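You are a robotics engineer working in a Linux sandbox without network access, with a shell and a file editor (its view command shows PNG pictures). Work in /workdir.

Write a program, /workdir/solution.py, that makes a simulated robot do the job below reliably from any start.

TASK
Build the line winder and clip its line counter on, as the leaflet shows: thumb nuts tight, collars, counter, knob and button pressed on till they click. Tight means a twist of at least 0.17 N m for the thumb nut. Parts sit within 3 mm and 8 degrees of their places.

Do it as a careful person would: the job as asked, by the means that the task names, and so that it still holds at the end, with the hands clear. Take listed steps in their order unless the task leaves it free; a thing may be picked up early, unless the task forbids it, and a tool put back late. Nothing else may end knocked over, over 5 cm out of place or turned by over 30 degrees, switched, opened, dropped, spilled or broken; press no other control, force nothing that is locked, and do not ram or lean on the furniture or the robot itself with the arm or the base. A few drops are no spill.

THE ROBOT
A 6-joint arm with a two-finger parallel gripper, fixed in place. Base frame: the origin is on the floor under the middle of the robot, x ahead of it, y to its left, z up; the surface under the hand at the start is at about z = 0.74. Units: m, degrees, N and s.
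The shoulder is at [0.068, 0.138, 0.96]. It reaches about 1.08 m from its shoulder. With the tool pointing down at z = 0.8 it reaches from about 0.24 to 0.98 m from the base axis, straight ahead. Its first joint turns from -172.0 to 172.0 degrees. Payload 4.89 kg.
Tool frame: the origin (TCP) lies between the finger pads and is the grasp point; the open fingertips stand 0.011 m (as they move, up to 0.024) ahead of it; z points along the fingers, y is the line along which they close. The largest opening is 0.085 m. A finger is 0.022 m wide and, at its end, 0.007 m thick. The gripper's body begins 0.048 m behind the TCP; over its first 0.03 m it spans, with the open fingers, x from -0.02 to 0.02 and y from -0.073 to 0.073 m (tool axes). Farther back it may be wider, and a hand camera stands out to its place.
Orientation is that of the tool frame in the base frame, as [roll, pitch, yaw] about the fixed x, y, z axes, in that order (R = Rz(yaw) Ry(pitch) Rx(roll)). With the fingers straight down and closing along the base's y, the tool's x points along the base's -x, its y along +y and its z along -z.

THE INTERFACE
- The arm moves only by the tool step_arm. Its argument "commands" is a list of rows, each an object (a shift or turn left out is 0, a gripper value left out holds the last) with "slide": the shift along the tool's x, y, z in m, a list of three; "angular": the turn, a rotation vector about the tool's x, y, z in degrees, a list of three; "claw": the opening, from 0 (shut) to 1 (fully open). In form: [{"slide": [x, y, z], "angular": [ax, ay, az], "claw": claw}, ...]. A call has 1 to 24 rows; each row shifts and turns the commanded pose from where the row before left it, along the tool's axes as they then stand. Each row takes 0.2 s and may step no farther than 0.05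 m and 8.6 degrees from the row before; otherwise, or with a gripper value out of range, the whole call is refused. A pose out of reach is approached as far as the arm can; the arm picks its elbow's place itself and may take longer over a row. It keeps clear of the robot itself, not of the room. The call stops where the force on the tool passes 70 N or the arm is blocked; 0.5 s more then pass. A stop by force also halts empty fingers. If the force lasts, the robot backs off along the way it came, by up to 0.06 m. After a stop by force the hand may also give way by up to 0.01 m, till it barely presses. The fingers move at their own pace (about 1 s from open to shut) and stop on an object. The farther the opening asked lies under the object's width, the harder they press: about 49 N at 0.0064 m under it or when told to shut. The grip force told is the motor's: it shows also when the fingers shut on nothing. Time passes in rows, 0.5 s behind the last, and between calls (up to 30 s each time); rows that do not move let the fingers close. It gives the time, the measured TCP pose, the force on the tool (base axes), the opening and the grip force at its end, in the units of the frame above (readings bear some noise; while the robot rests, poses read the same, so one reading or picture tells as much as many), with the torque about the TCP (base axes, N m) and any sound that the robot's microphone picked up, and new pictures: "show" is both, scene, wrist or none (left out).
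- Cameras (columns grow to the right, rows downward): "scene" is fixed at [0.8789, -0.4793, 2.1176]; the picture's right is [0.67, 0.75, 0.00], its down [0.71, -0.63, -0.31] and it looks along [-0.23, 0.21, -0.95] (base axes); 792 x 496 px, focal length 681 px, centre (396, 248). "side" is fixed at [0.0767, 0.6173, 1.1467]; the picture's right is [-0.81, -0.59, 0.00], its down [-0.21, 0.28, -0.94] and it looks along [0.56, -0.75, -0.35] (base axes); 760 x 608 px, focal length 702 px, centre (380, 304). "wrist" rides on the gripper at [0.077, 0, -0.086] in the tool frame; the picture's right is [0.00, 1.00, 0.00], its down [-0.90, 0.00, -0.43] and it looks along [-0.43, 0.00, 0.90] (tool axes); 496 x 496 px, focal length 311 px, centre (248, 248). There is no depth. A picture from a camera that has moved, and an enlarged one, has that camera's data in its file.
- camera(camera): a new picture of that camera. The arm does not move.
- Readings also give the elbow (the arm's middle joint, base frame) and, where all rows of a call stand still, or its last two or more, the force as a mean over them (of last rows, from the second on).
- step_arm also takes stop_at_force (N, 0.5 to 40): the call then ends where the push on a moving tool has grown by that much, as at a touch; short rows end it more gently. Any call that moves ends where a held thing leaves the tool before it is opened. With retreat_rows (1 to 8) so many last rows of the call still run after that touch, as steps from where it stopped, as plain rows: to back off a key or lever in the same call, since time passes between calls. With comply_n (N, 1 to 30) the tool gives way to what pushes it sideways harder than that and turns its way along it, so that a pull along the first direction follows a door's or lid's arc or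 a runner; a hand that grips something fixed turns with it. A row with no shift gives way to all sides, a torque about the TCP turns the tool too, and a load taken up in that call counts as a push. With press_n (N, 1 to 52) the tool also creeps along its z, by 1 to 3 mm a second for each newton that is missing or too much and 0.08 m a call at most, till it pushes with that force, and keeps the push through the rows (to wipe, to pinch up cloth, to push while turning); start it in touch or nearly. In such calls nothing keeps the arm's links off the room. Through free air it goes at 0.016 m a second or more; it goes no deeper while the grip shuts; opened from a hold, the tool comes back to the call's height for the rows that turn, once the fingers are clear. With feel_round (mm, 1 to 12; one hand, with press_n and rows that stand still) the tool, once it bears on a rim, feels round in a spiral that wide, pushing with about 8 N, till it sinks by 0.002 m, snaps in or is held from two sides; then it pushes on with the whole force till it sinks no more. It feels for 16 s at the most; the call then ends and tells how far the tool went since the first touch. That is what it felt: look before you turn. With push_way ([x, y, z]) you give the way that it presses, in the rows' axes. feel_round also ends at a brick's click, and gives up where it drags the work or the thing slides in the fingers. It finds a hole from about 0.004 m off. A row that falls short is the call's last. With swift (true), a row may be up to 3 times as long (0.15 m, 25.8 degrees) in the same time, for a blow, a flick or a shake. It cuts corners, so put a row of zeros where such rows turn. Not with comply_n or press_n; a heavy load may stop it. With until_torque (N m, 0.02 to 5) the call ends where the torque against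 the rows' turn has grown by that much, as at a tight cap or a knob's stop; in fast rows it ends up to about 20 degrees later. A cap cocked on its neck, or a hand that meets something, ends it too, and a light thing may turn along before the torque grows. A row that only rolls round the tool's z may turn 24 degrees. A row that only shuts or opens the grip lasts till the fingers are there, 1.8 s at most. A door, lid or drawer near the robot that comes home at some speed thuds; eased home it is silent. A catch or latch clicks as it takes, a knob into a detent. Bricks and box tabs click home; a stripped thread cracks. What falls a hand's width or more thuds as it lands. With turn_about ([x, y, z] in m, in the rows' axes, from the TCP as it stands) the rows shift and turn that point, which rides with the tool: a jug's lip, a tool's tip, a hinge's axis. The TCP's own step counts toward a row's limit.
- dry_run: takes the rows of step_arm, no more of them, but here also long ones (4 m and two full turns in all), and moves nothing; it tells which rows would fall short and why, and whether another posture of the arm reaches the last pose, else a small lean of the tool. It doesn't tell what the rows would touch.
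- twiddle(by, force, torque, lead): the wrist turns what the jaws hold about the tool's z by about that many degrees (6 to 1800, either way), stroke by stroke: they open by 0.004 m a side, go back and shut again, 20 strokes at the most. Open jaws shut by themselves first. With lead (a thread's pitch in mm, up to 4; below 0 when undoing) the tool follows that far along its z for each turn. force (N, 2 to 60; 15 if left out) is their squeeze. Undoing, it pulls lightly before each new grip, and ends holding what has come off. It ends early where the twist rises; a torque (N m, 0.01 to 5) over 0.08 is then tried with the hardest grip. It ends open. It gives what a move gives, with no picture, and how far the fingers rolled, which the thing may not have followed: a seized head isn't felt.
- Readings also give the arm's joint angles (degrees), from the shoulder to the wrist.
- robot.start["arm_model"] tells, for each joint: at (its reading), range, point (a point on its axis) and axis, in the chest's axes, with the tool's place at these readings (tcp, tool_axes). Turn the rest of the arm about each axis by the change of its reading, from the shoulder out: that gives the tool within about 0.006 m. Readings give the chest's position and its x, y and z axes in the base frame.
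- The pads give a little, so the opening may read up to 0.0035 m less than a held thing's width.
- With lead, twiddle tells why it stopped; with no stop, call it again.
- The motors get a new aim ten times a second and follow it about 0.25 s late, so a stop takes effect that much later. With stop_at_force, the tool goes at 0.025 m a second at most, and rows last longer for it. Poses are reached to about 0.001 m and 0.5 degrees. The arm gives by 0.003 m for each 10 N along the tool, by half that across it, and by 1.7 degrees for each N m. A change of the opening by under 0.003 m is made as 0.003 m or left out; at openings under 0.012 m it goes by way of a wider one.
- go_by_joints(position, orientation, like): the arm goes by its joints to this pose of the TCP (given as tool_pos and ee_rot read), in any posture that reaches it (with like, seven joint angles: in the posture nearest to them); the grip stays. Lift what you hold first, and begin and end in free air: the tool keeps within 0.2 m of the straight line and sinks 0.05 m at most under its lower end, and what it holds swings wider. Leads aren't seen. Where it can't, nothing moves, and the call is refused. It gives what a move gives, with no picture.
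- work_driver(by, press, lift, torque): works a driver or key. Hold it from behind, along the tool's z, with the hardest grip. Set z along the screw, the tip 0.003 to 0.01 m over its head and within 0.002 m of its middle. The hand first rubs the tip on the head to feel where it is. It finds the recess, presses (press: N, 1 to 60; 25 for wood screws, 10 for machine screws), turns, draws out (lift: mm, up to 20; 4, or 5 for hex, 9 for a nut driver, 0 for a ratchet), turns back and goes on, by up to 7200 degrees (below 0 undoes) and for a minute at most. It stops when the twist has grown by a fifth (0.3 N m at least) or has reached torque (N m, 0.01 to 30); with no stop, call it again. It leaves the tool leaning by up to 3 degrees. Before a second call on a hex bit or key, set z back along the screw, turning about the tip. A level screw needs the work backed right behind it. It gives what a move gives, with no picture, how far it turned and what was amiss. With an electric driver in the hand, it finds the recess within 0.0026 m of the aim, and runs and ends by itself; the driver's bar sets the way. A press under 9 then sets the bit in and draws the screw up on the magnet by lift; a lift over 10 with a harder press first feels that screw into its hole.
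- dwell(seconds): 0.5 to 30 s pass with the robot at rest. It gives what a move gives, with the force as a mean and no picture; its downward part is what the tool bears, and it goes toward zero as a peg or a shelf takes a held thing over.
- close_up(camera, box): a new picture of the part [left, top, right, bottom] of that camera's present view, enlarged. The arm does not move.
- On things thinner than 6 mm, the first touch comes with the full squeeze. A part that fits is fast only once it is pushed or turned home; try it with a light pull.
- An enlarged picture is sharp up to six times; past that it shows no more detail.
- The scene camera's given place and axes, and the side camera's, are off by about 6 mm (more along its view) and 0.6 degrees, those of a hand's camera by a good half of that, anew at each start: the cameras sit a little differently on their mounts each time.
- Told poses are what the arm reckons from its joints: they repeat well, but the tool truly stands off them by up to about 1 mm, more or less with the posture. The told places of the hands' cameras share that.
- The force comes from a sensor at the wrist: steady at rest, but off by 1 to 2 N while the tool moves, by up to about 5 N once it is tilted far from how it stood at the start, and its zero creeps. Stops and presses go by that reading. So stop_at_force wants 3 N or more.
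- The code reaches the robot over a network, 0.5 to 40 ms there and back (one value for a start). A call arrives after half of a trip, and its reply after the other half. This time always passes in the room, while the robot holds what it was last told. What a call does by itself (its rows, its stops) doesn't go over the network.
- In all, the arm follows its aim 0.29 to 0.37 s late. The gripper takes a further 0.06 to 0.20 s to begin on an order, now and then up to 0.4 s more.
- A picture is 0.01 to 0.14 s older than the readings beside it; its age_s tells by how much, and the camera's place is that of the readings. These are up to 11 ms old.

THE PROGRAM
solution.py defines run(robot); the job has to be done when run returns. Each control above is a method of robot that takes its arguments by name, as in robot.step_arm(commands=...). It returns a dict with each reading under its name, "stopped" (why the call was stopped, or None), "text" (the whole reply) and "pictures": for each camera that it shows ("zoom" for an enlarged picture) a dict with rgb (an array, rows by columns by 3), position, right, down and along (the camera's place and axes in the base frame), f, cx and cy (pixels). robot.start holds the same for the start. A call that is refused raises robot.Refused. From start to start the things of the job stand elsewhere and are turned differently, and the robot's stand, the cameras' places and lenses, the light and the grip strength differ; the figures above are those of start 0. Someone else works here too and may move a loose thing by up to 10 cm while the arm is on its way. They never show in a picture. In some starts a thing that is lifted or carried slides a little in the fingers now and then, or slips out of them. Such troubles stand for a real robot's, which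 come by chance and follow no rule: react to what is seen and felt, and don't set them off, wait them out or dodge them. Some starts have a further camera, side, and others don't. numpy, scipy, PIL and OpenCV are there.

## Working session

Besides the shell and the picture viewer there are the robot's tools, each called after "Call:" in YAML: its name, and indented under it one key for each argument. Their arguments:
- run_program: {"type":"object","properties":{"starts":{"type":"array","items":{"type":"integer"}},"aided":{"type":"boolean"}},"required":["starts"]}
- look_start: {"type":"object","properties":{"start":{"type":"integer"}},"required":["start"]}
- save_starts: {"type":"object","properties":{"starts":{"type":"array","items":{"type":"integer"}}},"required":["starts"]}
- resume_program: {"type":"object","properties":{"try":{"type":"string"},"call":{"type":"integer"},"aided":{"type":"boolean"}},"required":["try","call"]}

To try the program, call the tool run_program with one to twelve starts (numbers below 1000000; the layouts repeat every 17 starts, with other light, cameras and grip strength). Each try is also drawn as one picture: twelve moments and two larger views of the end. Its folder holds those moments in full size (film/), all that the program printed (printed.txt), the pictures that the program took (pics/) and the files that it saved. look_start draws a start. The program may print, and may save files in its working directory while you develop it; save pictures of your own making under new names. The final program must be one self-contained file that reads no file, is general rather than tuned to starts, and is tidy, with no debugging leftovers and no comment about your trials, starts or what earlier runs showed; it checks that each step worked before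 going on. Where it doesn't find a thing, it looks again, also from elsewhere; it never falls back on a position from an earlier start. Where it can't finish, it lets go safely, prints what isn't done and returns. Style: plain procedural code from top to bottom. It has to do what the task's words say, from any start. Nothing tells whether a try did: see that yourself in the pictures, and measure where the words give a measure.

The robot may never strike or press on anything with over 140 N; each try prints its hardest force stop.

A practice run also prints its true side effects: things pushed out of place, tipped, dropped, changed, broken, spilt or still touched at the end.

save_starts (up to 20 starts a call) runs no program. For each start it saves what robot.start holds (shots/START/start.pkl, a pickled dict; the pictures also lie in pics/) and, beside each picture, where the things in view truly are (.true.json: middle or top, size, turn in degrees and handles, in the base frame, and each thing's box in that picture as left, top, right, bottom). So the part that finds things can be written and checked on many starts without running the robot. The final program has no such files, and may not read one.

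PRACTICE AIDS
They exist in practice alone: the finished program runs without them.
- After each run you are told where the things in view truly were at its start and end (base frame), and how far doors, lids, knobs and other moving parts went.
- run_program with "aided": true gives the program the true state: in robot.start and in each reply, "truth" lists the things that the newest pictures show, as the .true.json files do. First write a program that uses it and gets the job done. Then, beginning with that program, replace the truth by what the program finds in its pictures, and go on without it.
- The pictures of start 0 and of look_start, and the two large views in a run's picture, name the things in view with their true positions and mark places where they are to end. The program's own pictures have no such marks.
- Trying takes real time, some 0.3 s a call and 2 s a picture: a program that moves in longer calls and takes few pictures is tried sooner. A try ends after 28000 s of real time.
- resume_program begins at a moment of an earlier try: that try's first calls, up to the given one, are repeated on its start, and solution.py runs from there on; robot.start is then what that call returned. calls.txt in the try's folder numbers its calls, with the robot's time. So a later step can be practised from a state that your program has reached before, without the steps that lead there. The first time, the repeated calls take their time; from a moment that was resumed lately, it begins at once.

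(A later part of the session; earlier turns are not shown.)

View /workdir/runs/031_start136/film.png

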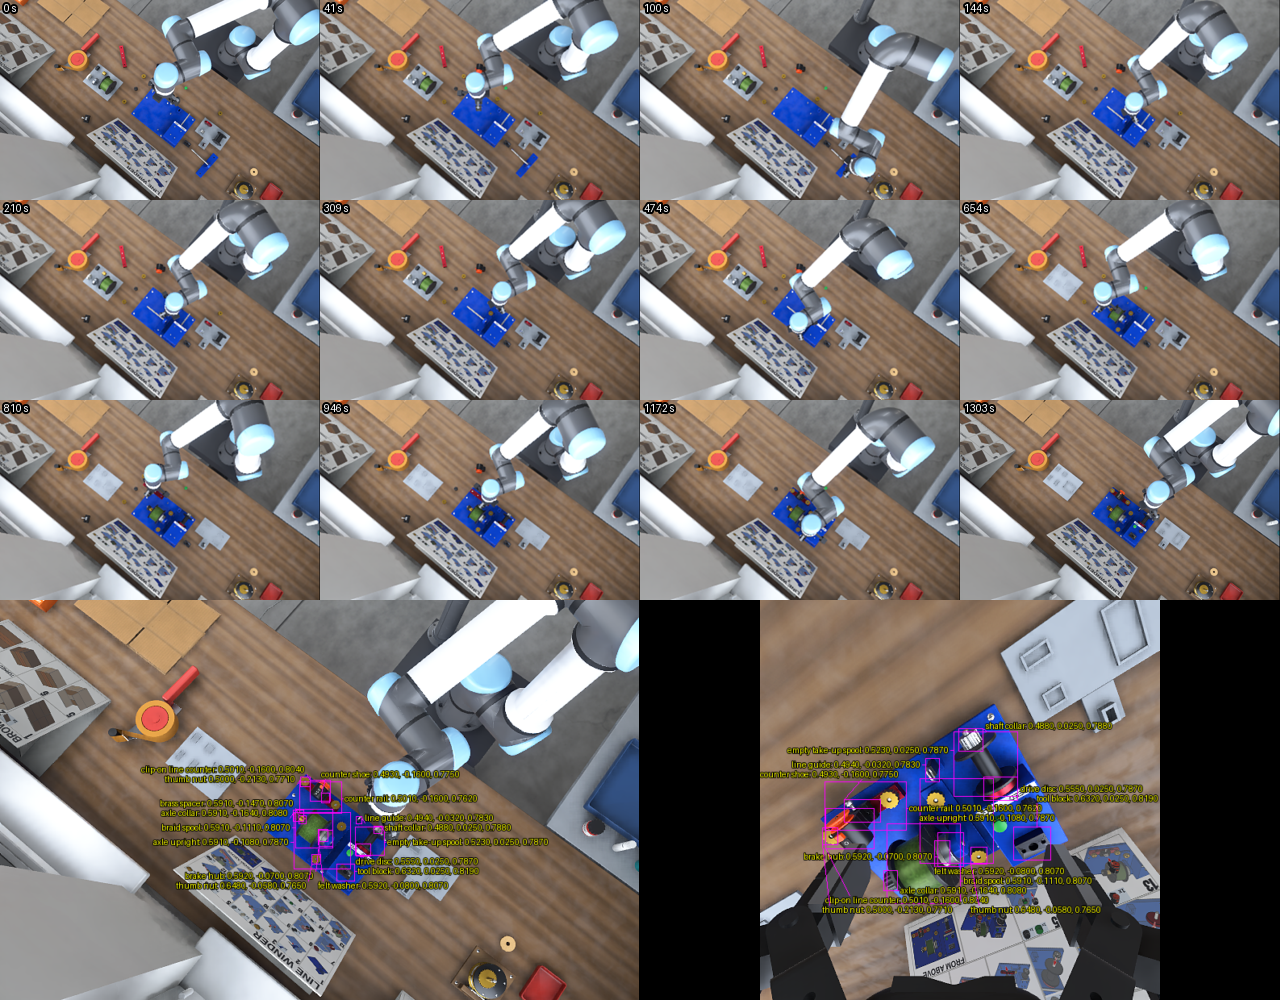

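```bash
cd /workdir && python3 - <<'E'
import cv2,glob,numpy as np,os
ends=[];zs=[]
for s in range(126,138):
    d=f'runs/031_start{s}/'
    im=cv2.imread(d+'film.png')[600:1000,760:1160].copy(); cv2.putText(im,str(s),(5,22),0,.7,(255,255,255),2); ends.append(im)
    z=sorted(glob.glob(d+'pics/*_zoom.png'),key=lambda f:int(os.path.basename(f).split('_')[0]))[-1]
    im=cv2.resize(cv2.imread(z),(260,260)); cv2.putText(im,str(s),(5,22),0,.7,(255,255,255),2); zs.append(im)
cv2.imwrite('m0.png',np.vstack([np.hstack(ends[i:i+4]) for i in (0,4,8)]))
cv2.imwrite('m1.png',np.vstack([np.hstack(zs[i:i+6]) for i in (0,6)]))
E
cat runs/031_start1*/printed.txt | sort | uniq -c
```

```text
      1 The braid spool slipped out of the fingers.
      1 The counter rail slipped out of the fingers.
      1 The counter shoe slipped out of the fingers.
      1 The felt washer slipped out of the fingers.
      1 The jog button slipped out of the fingers.
      1 The line counter slipped out of the fingers.
     12 The line winder is built.
      2 The thumb nut 1 slipped out of the fingers.
      1 The thumb nut 2 slipped out of the fingers.
      2 The thumb nut 3 slipped out of the fingers.
```

View /workdir/m0.png

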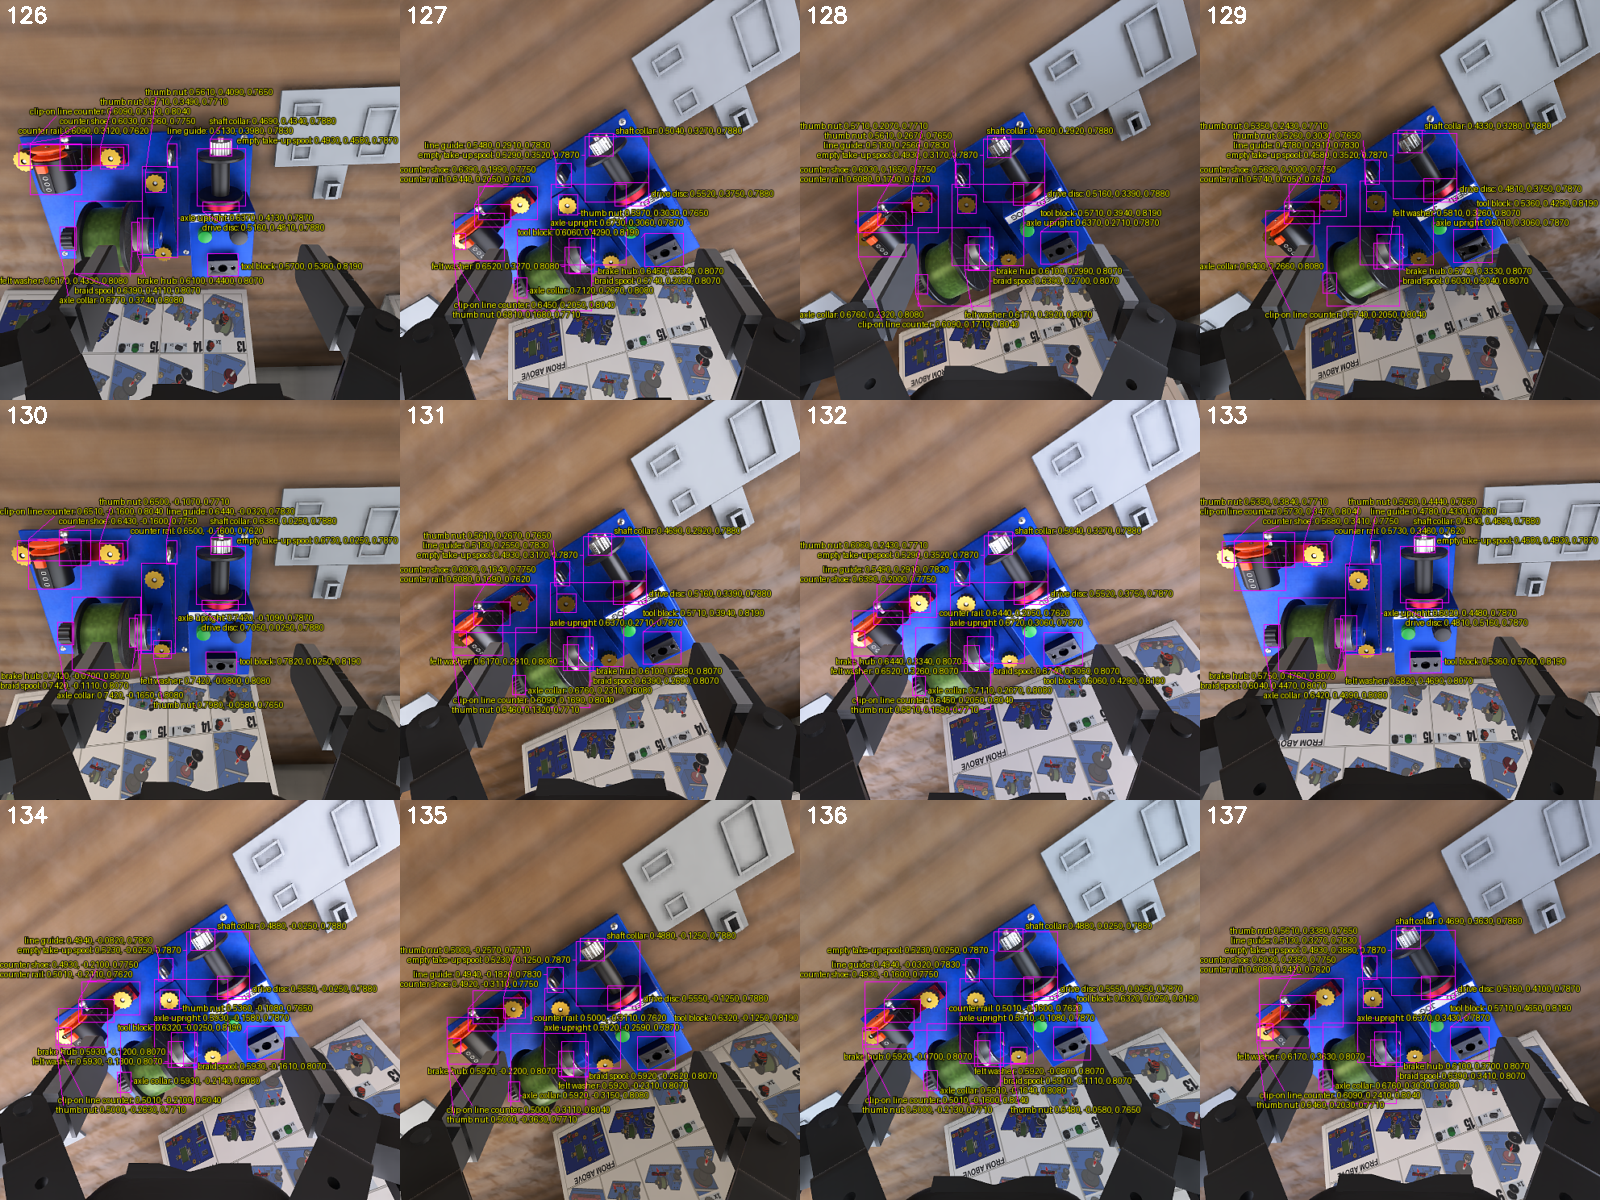

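View /workdir/m1.png

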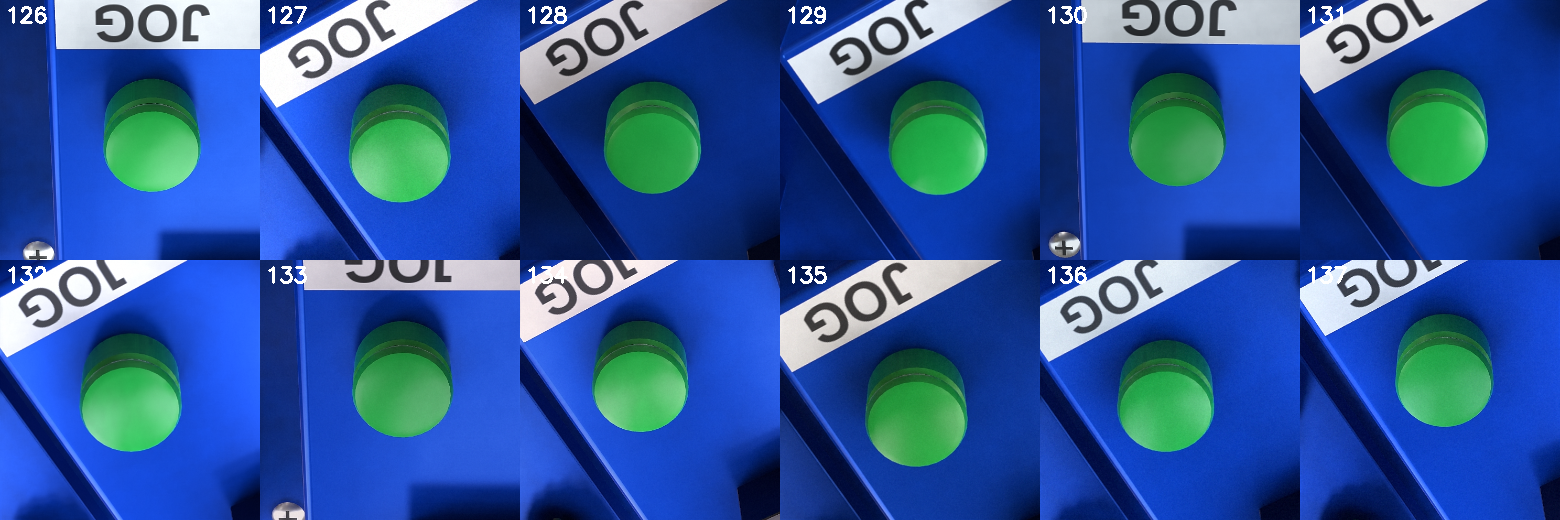

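Call:
run_program:
  starts: [138,139,140,141,142]

```text
start 138: the program ran to its end; ended at 1484 s after 870 calls; force stops 0; side effects: none; picture: runs/032_start138/film.png
truly, at the start (base frame, m): axle upright middle [0.505, 0.613, 0.777], turned 125.0 degrees; brake hub middle [0.919, 0.076, 0.768], turned 45.0 degrees; felt washer middle [0.953, 0.042, 0.764], turned 45.0 degrees; braid spool middle [0.85, 0.112, 0.79], turned 45.0 degrees; brass spacer middle [0.869, 0.03, 0.756], turned 45.0 degrees; drive disc middle [0.333, 0.383, 0.769], turned -45.0 degrees; empty take-up spool middle [0.289, 0.47, 0.773], turned -45.0 degrees; counter rail middle [0.596, -0.085, 0.752], turned 47.0 degrees; counter shoe middle [0.559, 0.117, 0.751], turned 26.0 degrees; line guide middle [0.375, 0.491, 0.779], turned -45.0 degrees; tool block middle [0.394, 0.272, 0.747], turned 145.0 degrees; axle collar middle [0.904, -0.005, 0.759], turned 45.0 degrees; shaft collar middle [0.37, 0.419, 0.757], turned -45.0 degrees; clip-on line counter middle [0.733, 0.219, 0.758], turned -89.0 degrees; thumb nut middle [0.679, 0.149, 0.747], turned 126.0 degrees; thumb nut middle [0.282, 0.268, 0.747], turned 86.0 degrees
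truly, at the end (base frame, m): axle upright middle [0.601, 0.306, 0.787], turned -139.0 degrees; brake hub middle [0.574, 0.333, 0.807], turned 45.0 degrees; felt washer middle [0.581, 0.326, 0.808], turned 45.0 degrees; braid spool middle [0.603, 0.304, 0.807], turned 45.0 degrees; brass spacer middle [0.629, 0.279, 0.807], turned 45.0 degrees; drive disc middle [0.481, 0.375, 0.788], turned -45.0 degrees; empty take-up spool middle [0.458, 0.352, 0.787], turned -45.0 degrees; counter rail middle [0.573, 0.205, 0.762], turned -45.0 degrees; counter shoe middle [0.568, 0.2, 0.775], turned -44.0 degrees; line guide middle [0.478, 0.291, 0.783], turned 135.0 degrees; tool block middle [0.535, 0.43, 0.819], turned 135.0 degrees; axle collar middle [0.641, 0.266, 0.808], turned 45.0 degrees; shaft collar middle [0.434, 0.327, 0.788], turned -45.0 degrees; clip-on line counter middle [0.574, 0.206, 0.804], turned -45.0 degrees; thumb nut middle [0.61, 0.168, 0.771], turned 114.0 degrees; thumb nut middle [0.526, 0.303, 0.765], turned 72.0 degrees
The counter shoe slipped out of the fingers.
The line guide slipped out of the fingers.
The jog button slipped out of the fingers.
The line winder is built.

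start 139: the program ran to its end; ended at 1291 s after 706 calls; force stops 0; side effects: none; picture: runs/032_start139/film.png
truly, at the start (base frame, m): axle upright middle [0.363, 0.6, 0.777], turned 138.0 degrees; brake hub middle [0.884, 0.112, 0.768], turned 45.0 degrees; felt washer middle [0.918, 0.078, 0.764], turned 45.0 degrees; braid spool middle [0.815, 0.147, 0.79], turned 45.0 degrees; brass spacer middle [0.834, 0.066, 0.756], turned 45.0 degrees; drive disc middle [0.298, 0.418, 0.769], turned -45.0 degrees; empty take-up spool middle [0.253, 0.505, 0.773], turned -45.0 degrees; counter rail middle [0.539, 0.075, 0.752], turned -10.0 degrees; counter shoe middle [0.867, 0.358, 0.751], turned -58.0 degrees; line guide middle [0.339, 0.526, 0.779], turned -45.0 degrees; tool block middle [0.493, 0.549, 0.747], turned 78.0 degrees; axle collar middle [0.869, 0.03, 0.759], turned 45.0 degrees; shaft collar middle [0.334, 0.455, 0.757], turned -45.0 degrees; clip-on line counter middle [0.751, 0.051, 0.758], turned -174.0 degrees; thumb nut middle [0.237, 0.252, 0.747], turned -170.0 degrees; thumb nut middle [0.341, 0.298, 0.747], turned 89.0 degrees
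truly, at the end (base frame, m): axle upright middle [0.566, 0.342, 0.787], turned -151.0 degrees; brake hub middle [0.539, 0.37, 0.807], turned 45.0 degrees; felt washer middle [0.546, 0.362, 0.807], turned 45.0 degrees; braid spool middle [0.568, 0.34, 0.807], turned 45.0 degrees; brass spacer middle [0.593, 0.315, 0.807], turned 45.0 degrees; drive disc middle [0.445, 0.41, 0.788], turned -45.0 degrees; empty take-up spool middle [0.423, 0.387, 0.787], turned -45.0 degrees; counter rail middle [0.538, 0.24, 0.762], turned -45.0 degrees; counter shoe middle [0.533, 0.235, 0.775], turned -45.0 degrees; line guide middle [0.443, 0.326, 0.783], turned -45.0 degrees; tool block middle [0.5, 0.464, 0.819], turned -45.0 degrees; axle collar middle [0.606, 0.303, 0.808], turned 45.0 degrees; shaft collar middle [0.398, 0.363, 0.788], turned -45.0 degrees; clip-on line counter middle [0.538, 0.24, 0.804], turned -45.0 degrees; thumb nut middle [0.5, 0.278, 0.771], turned 179.0 degrees; thumb nut middle [0.491, 0.338, 0.765], turned 78.0 degrees
The line winder is built.

start 140: the program ran to its end; ended at 1407 s after 732 calls; force stops 0; side effects: none; picture: runs/032_start140/film.png
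truly, at the start (base frame, m): axle upright middle [0.442, 0.67, 0.777], turned 135.0 degrees; brake hub middle [0.955, 0.182, 0.768], turned 45.0 degrees; felt washer middle [0.989, 0.148, 0.764], turned 45.0 degrees; braid spool middle [0.885, 0.218, 0.79], turned 45.0 degrees; brass spacer middle [0.904, 0.136, 0.756], turned 45.0 degrees; drive disc middle [0.368, 0.489, 0.769], turned -45.0 degrees; empty take-up spool middle [0.324, 0.576, 0.773], turned -45.0 degrees; counter rail middle [0.756, 0.107, 0.752], turned -132.0 degrees; counter shoe middle [0.494, 0.216, 0.751], turned 163.0 degrees; line guide middle [0.41, 0.597, 0.779], turned -45.0 degrees; tool block middle [0.409, 0.4, 0.747], turned 101.0 degrees; axle collar middle [0.94, 0.101, 0.759], turned 45.0 degrees; shaft collar middle [0.405, 0.525, 0.757], turned -45.0 degrees; clip-on line counter middle [0.823, 0.053, 0.758], turned -163.0 degrees; thumb nut middle [0.789, 0.26, 0.747], turned 161.0 degrees; thumb nut middle [0.733, 0.225, 0.747], turned 136.0 degrees
truly, at the end (base frame, m): axle upright middle [0.637, 0.412, 0.787], turned -165.0 degrees; brake hub middle [0.61, 0.44, 0.807], turned 45.0 degrees; felt washer middle [0.617, 0.432, 0.807], turned -135.0 degrees; braid spool middle [0.638, 0.41, 0.807], turned 45.0 degrees; brass spacer middle [0.664, 0.385, 0.807], turned 45.0 degrees; drive disc middle [0.516, 0.481, 0.788], turned -45.0 degrees; empty take-up spool middle [0.494, 0.458, 0.787], turned -45.0 degrees; counter rail middle [0.609, 0.311, 0.762], turned 135.0 degrees; counter shoe middle [0.603, 0.305, 0.775], turned -45.0 degrees; line guide middle [0.513, 0.397, 0.783], turned -45.0 degrees; tool block middle [0.571, 0.535, 0.819], turned -45.0 degrees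; axle collar middle [0.676, 0.372, 0.808], turned 45.0 degrees; shaft collar middle [0.469, 0.434, 0.788], turned -45.0 degrees; clip-on line counter middle [0.609, 0.311, 0.804], turned -45.0 degrees; thumb nut middle [0.571, 0.349, 0.771], turned 168.0 degrees; thumb nut middle [0.641, 0.488, 0.765], turned 127.0 degrees
The line winder is built.

start 141: the program ran to its end; ended at 1570 s after 842 calls; force stops 0; side effects: none; picture: runs/032_start141/film.png
truly, at the start (base frame, m): axle upright middle [0.403, 0.621, 0.777], turned 135.0 degrees; brake hub middle [0.919, 0.147, 0.768], turned 45.0 degrees; felt washer middle [0.953, 0.113, 0.764], turned 45.0 degrees; braid spool middle [0.85, 0.183, 0.79], turned 45.0 degrees; brass spacer middle [0.869, 0.101, 0.756], turned 45.0 degrees; drive disc middle [0.333, 0.453, 0.769], turned -45.0 degrees; empty take-up spool middle [0.288, 0.54, 0.773], turned -45.0 degrees; counter rail middle [0.507, 0.028, 0.752], turned 40.0 degrees; counter shoe middle [0.923, 0.296, 0.751], turned 21.0 degrees; line guide middle [0.375, 0.562, 0.779], turned -45.0 degrees; tool block middle [0.51, 0.725, 0.747], turned 112.0 degrees; axle collar middle [0.904, 0.066, 0.759], turned 45.0 degrees; shaft collar middle [0.37, 0.49, 0.757], turned -45.0 degrees; clip-on line counter middle [0.842, 0.038, 0.758], turned 11.0 degrees; thumb nut middle [0.775, 0.301, 0.747], turned 143.0 degrees; thumb nut middle [0.467, 0.296, 0.747], turned -154.0 degrees
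truly, at the end (base frame, m): axle upright middle [0.601, 0.378, 0.787], turned -157.0 degrees; brake hub middle [0.574, 0.405, 0.807], turned 45.0 degrees; felt washer middle [0.581, 0.398, 0.807], turned 45.0 degrees; braid spool middle [0.603, 0.376, 0.807], turned 45.0 degrees; brass spacer middle [0.629, 0.351, 0.807], turned 45.0 degrees; drive disc middle [0.481, 0.445, 0.787], turned -45.0 degrees; empty take-up spool middle [0.458, 0.423, 0.787], turned -45.0 degrees; counter rail middle [0.573, 0.276, 0.762], turned -45.0 degrees; counter shoe middle [0.568, 0.27, 0.775], turned -45.0 degrees; line guide middle [0.478, 0.362, 0.783], turned -45.0 degrees; tool block middle [0.536, 0.5, 0.819], turned -45.0 degrees; axle collar middle [0.641, 0.338, 0.808], turned 45.0 degrees; shaft collar middle [0.433, 0.398, 0.788], turned -45.0 degrees; clip-on line counter middle [0.574, 0.275, 0.804], turned -45.0 degrees; thumb nut middle [0.535, 0.313, 0.771], turned 149.0 degrees; thumb nut middle [0.526, 0.373, 0.765], turned -151.0 degrees
The axle upright slipped out of the fingers.
The counter shoe slipped out of the fingers.
The line counter slipped out of the fingers.
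The line winder is built.

start 142: the program ran to its end; ended at 1306 s after 711 calls; force stops 0; side effects: none; picture: runs/032_start142/film.png
truly, at the start (base frame, m): axle upright middle [0.538, 0.77, 0.777], turned 130.0 degrees; brake hub middle [0.99, 0.218, 0.768], turned 45.0 degrees; felt washer middle [1.024, 0.184, 0.764], turned 45.0 degrees; braid spool middle [0.921, 0.253, 0.79], turned 45.0 degrees; brass spacer middle [0.94, 0.172, 0.756], turned 45.0 degrees; drive disc middle [0.404, 0.524, 0.769], turned -45.0 degrees; empty take-up spool middle [0.359, 0.611, 0.773], turned -45.0 degrees; counter rail middle [0.624, 0.102, 0.752], turned -31.0 degrees; counter shoe middle [1.009, 0.393, 0.751], turned 74.0 degrees; line guide middle [0.445, 0.632, 0.779], turned -45.0 degrees; tool block middle [0.459, 0.298, 0.747], turned -88.0 degrees; axle collar middle [0.975, 0.137, 0.759], turned 45.0 degrees; shaft collar middle [0.44, 0.561, 0.757], turned -45.0 degrees; clip-on line counter middle [0.749, 0.132, 0.758], turned -10.0 degrees; thumb nut middle [0.861, 0.334, 0.747], turned 138.0 degrees; thumb nut middle [0.715, 0.255, 0.747], turned -21.0 degrees
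truly, at the end (base frame, m): axle upright middle [0.672, 0.448, 0.787], turned -137.0 degrees; brake hub middle [0.645, 0.475, 0.807], turned -135.0 degrees; felt washer middle [0.652, 0.468, 0.807], turned -135.0 degrees; braid spool middle [0.674, 0.446, 0.807], turned 45.0 degrees; brass spacer middle [0.7, 0.42, 0.807], turned 45.0 degrees; drive disc middle [0.552, 0.516, 0.787], turned -45.0 degrees; empty take-up spool middle [0.529, 0.494, 0.787], turned -45.0 degrees; counter rail middle [0.644, 0.346, 0.762], turned -45.0 degrees; counter shoe middle [0.639, 0.341, 0.775], turned -45.0 degrees; line guide middle [0.548, 0.433, 0.783], turned -45.0 degrees; tool block middle [0.606, 0.571, 0.819], turned 135.0 degrees; axle collar middle [0.712, 0.408, 0.808], turned -135.0 degrees; shaft collar middle [0.504, 0.469, 0.788], turned -45.0 degrees; clip-on line counter middle [0.645, 0.346, 0.804], turned -45.0 degrees; thumb nut middle [0.676, 0.523, 0.765], turned 113.0 degrees; thumb nut middle [0.681, 0.309, 0.771], turned -26.0 degrees
The line winder is built.
```

```bash
cd /workdir && python3 - <<'E'
import cv2,glob,numpy as np,os
ends=[];zs=[]
for s in range(126,143):
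    d=glob.glob(f'runs/03[12]_start{s}/')[0]
    if s>137:
        im=cv2.imread(d+'film.png')[600:1000,760:1160].copy(); cv2.putText(im,str(s),(5,22),0,.7,(255,255,255),2); ends.append(cv2.resize(im,(312,312)))
    Z=sorted(glob.glob(d+'pics/*_zoom.png'),key=lambda f:int(os.path.basename(f).split('_')[0]))
    # last close-up with a dark thing in the middle and blue round it
    for z in Z[::-1][1:]:
        im=cv2.imread(z); h=im.shape[0]; c=im[int(h*.45):int(h*.55),int(h*.45):int(h*.55)].mean((0,1)); r=np.median(im.reshape(-1,3),0)
        if c.max()-c.min()<35 and r[0]>r[2]*2: break
    im=cv2.resize(im,(260,260)); cv2.putText(im,str(s),(5,22),0,.7,(0,255,255),2); zs.append(im)
zs.append(zs[0]*0)
cv2.imwrite('m1.png',np.vstack([np.hstack(zs[i:i+6]) for i in (0,6,12)]+[np.hstack(ends)]))
E
cmp solution.py dev/final_031.py && echo unchanged
```

```text
unchanged
```

View /workdir/m1.png

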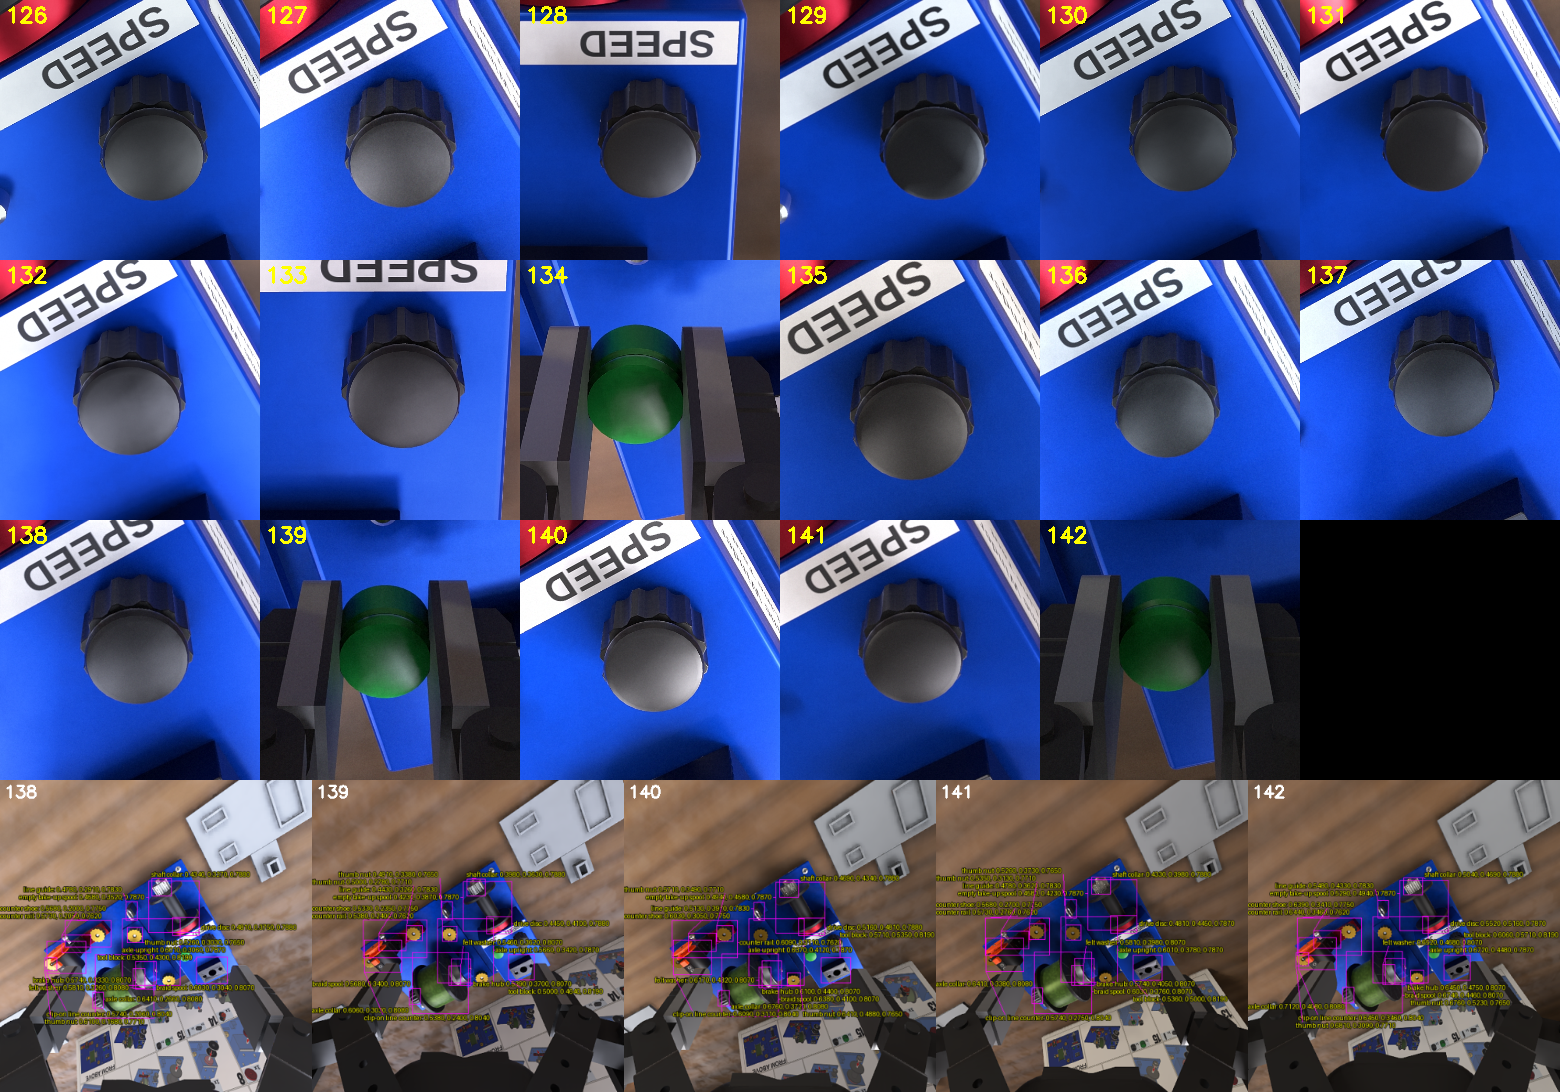

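```bash
cd /workdir && python3 - <<'E'
import cv2,glob,numpy as np,os
def Z(s): return sorted(glob.glob(glob.glob(f'runs/03[12]_start{s}/')[0]+'pics/*_zoom.png'),key=lambda f:int(os.path.basename(f).split('_')[0]))
def T(f,t):
    im=cv2.resize(cv2.imread(f),(260,260)); cv2.putText(im,t,(5,22),0,.6,(0,255,255),2); return im
a=[T(Z(s)[-5],str(s)) for s in (134,139,142)]+[T(Z(139)[i],f'139 {i}') for i in (-12,-11,-9)]
b=[T(Z(138)[i],f'138 {i}') for i in range(-22,-10)]
cv2.imwrite('m1.png',np.vstack([np.hstack(a),np.hstack(b[:6]),np.hstack(b[6:])]))
E
cat runs/03[12]_start1*/printed.txt | grep -c slipped; grep -l slipped runs/03[12]_start1*/printed.txt | wc -l
```

```text
17
8
```

View /workdir/m1.png

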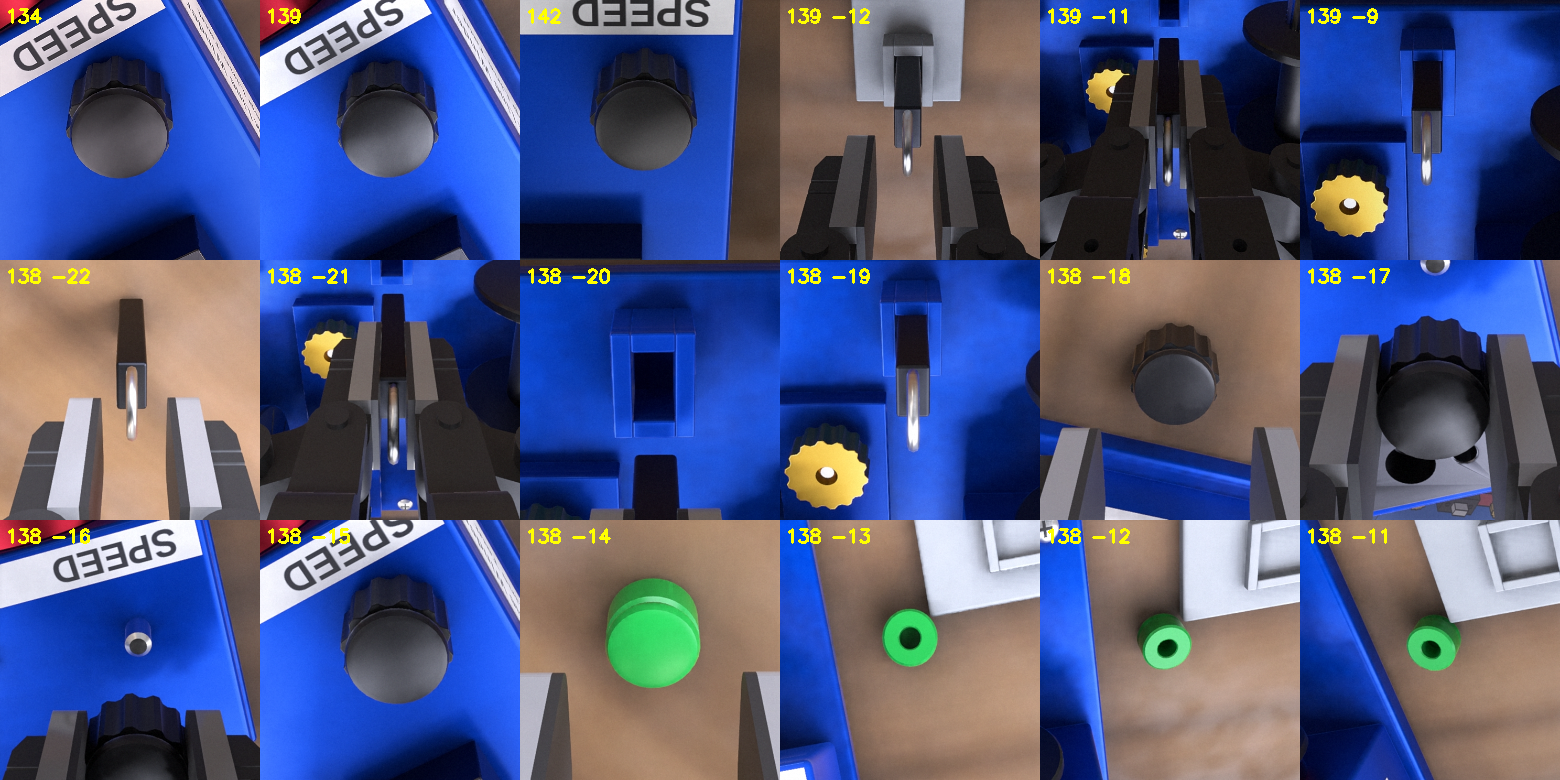

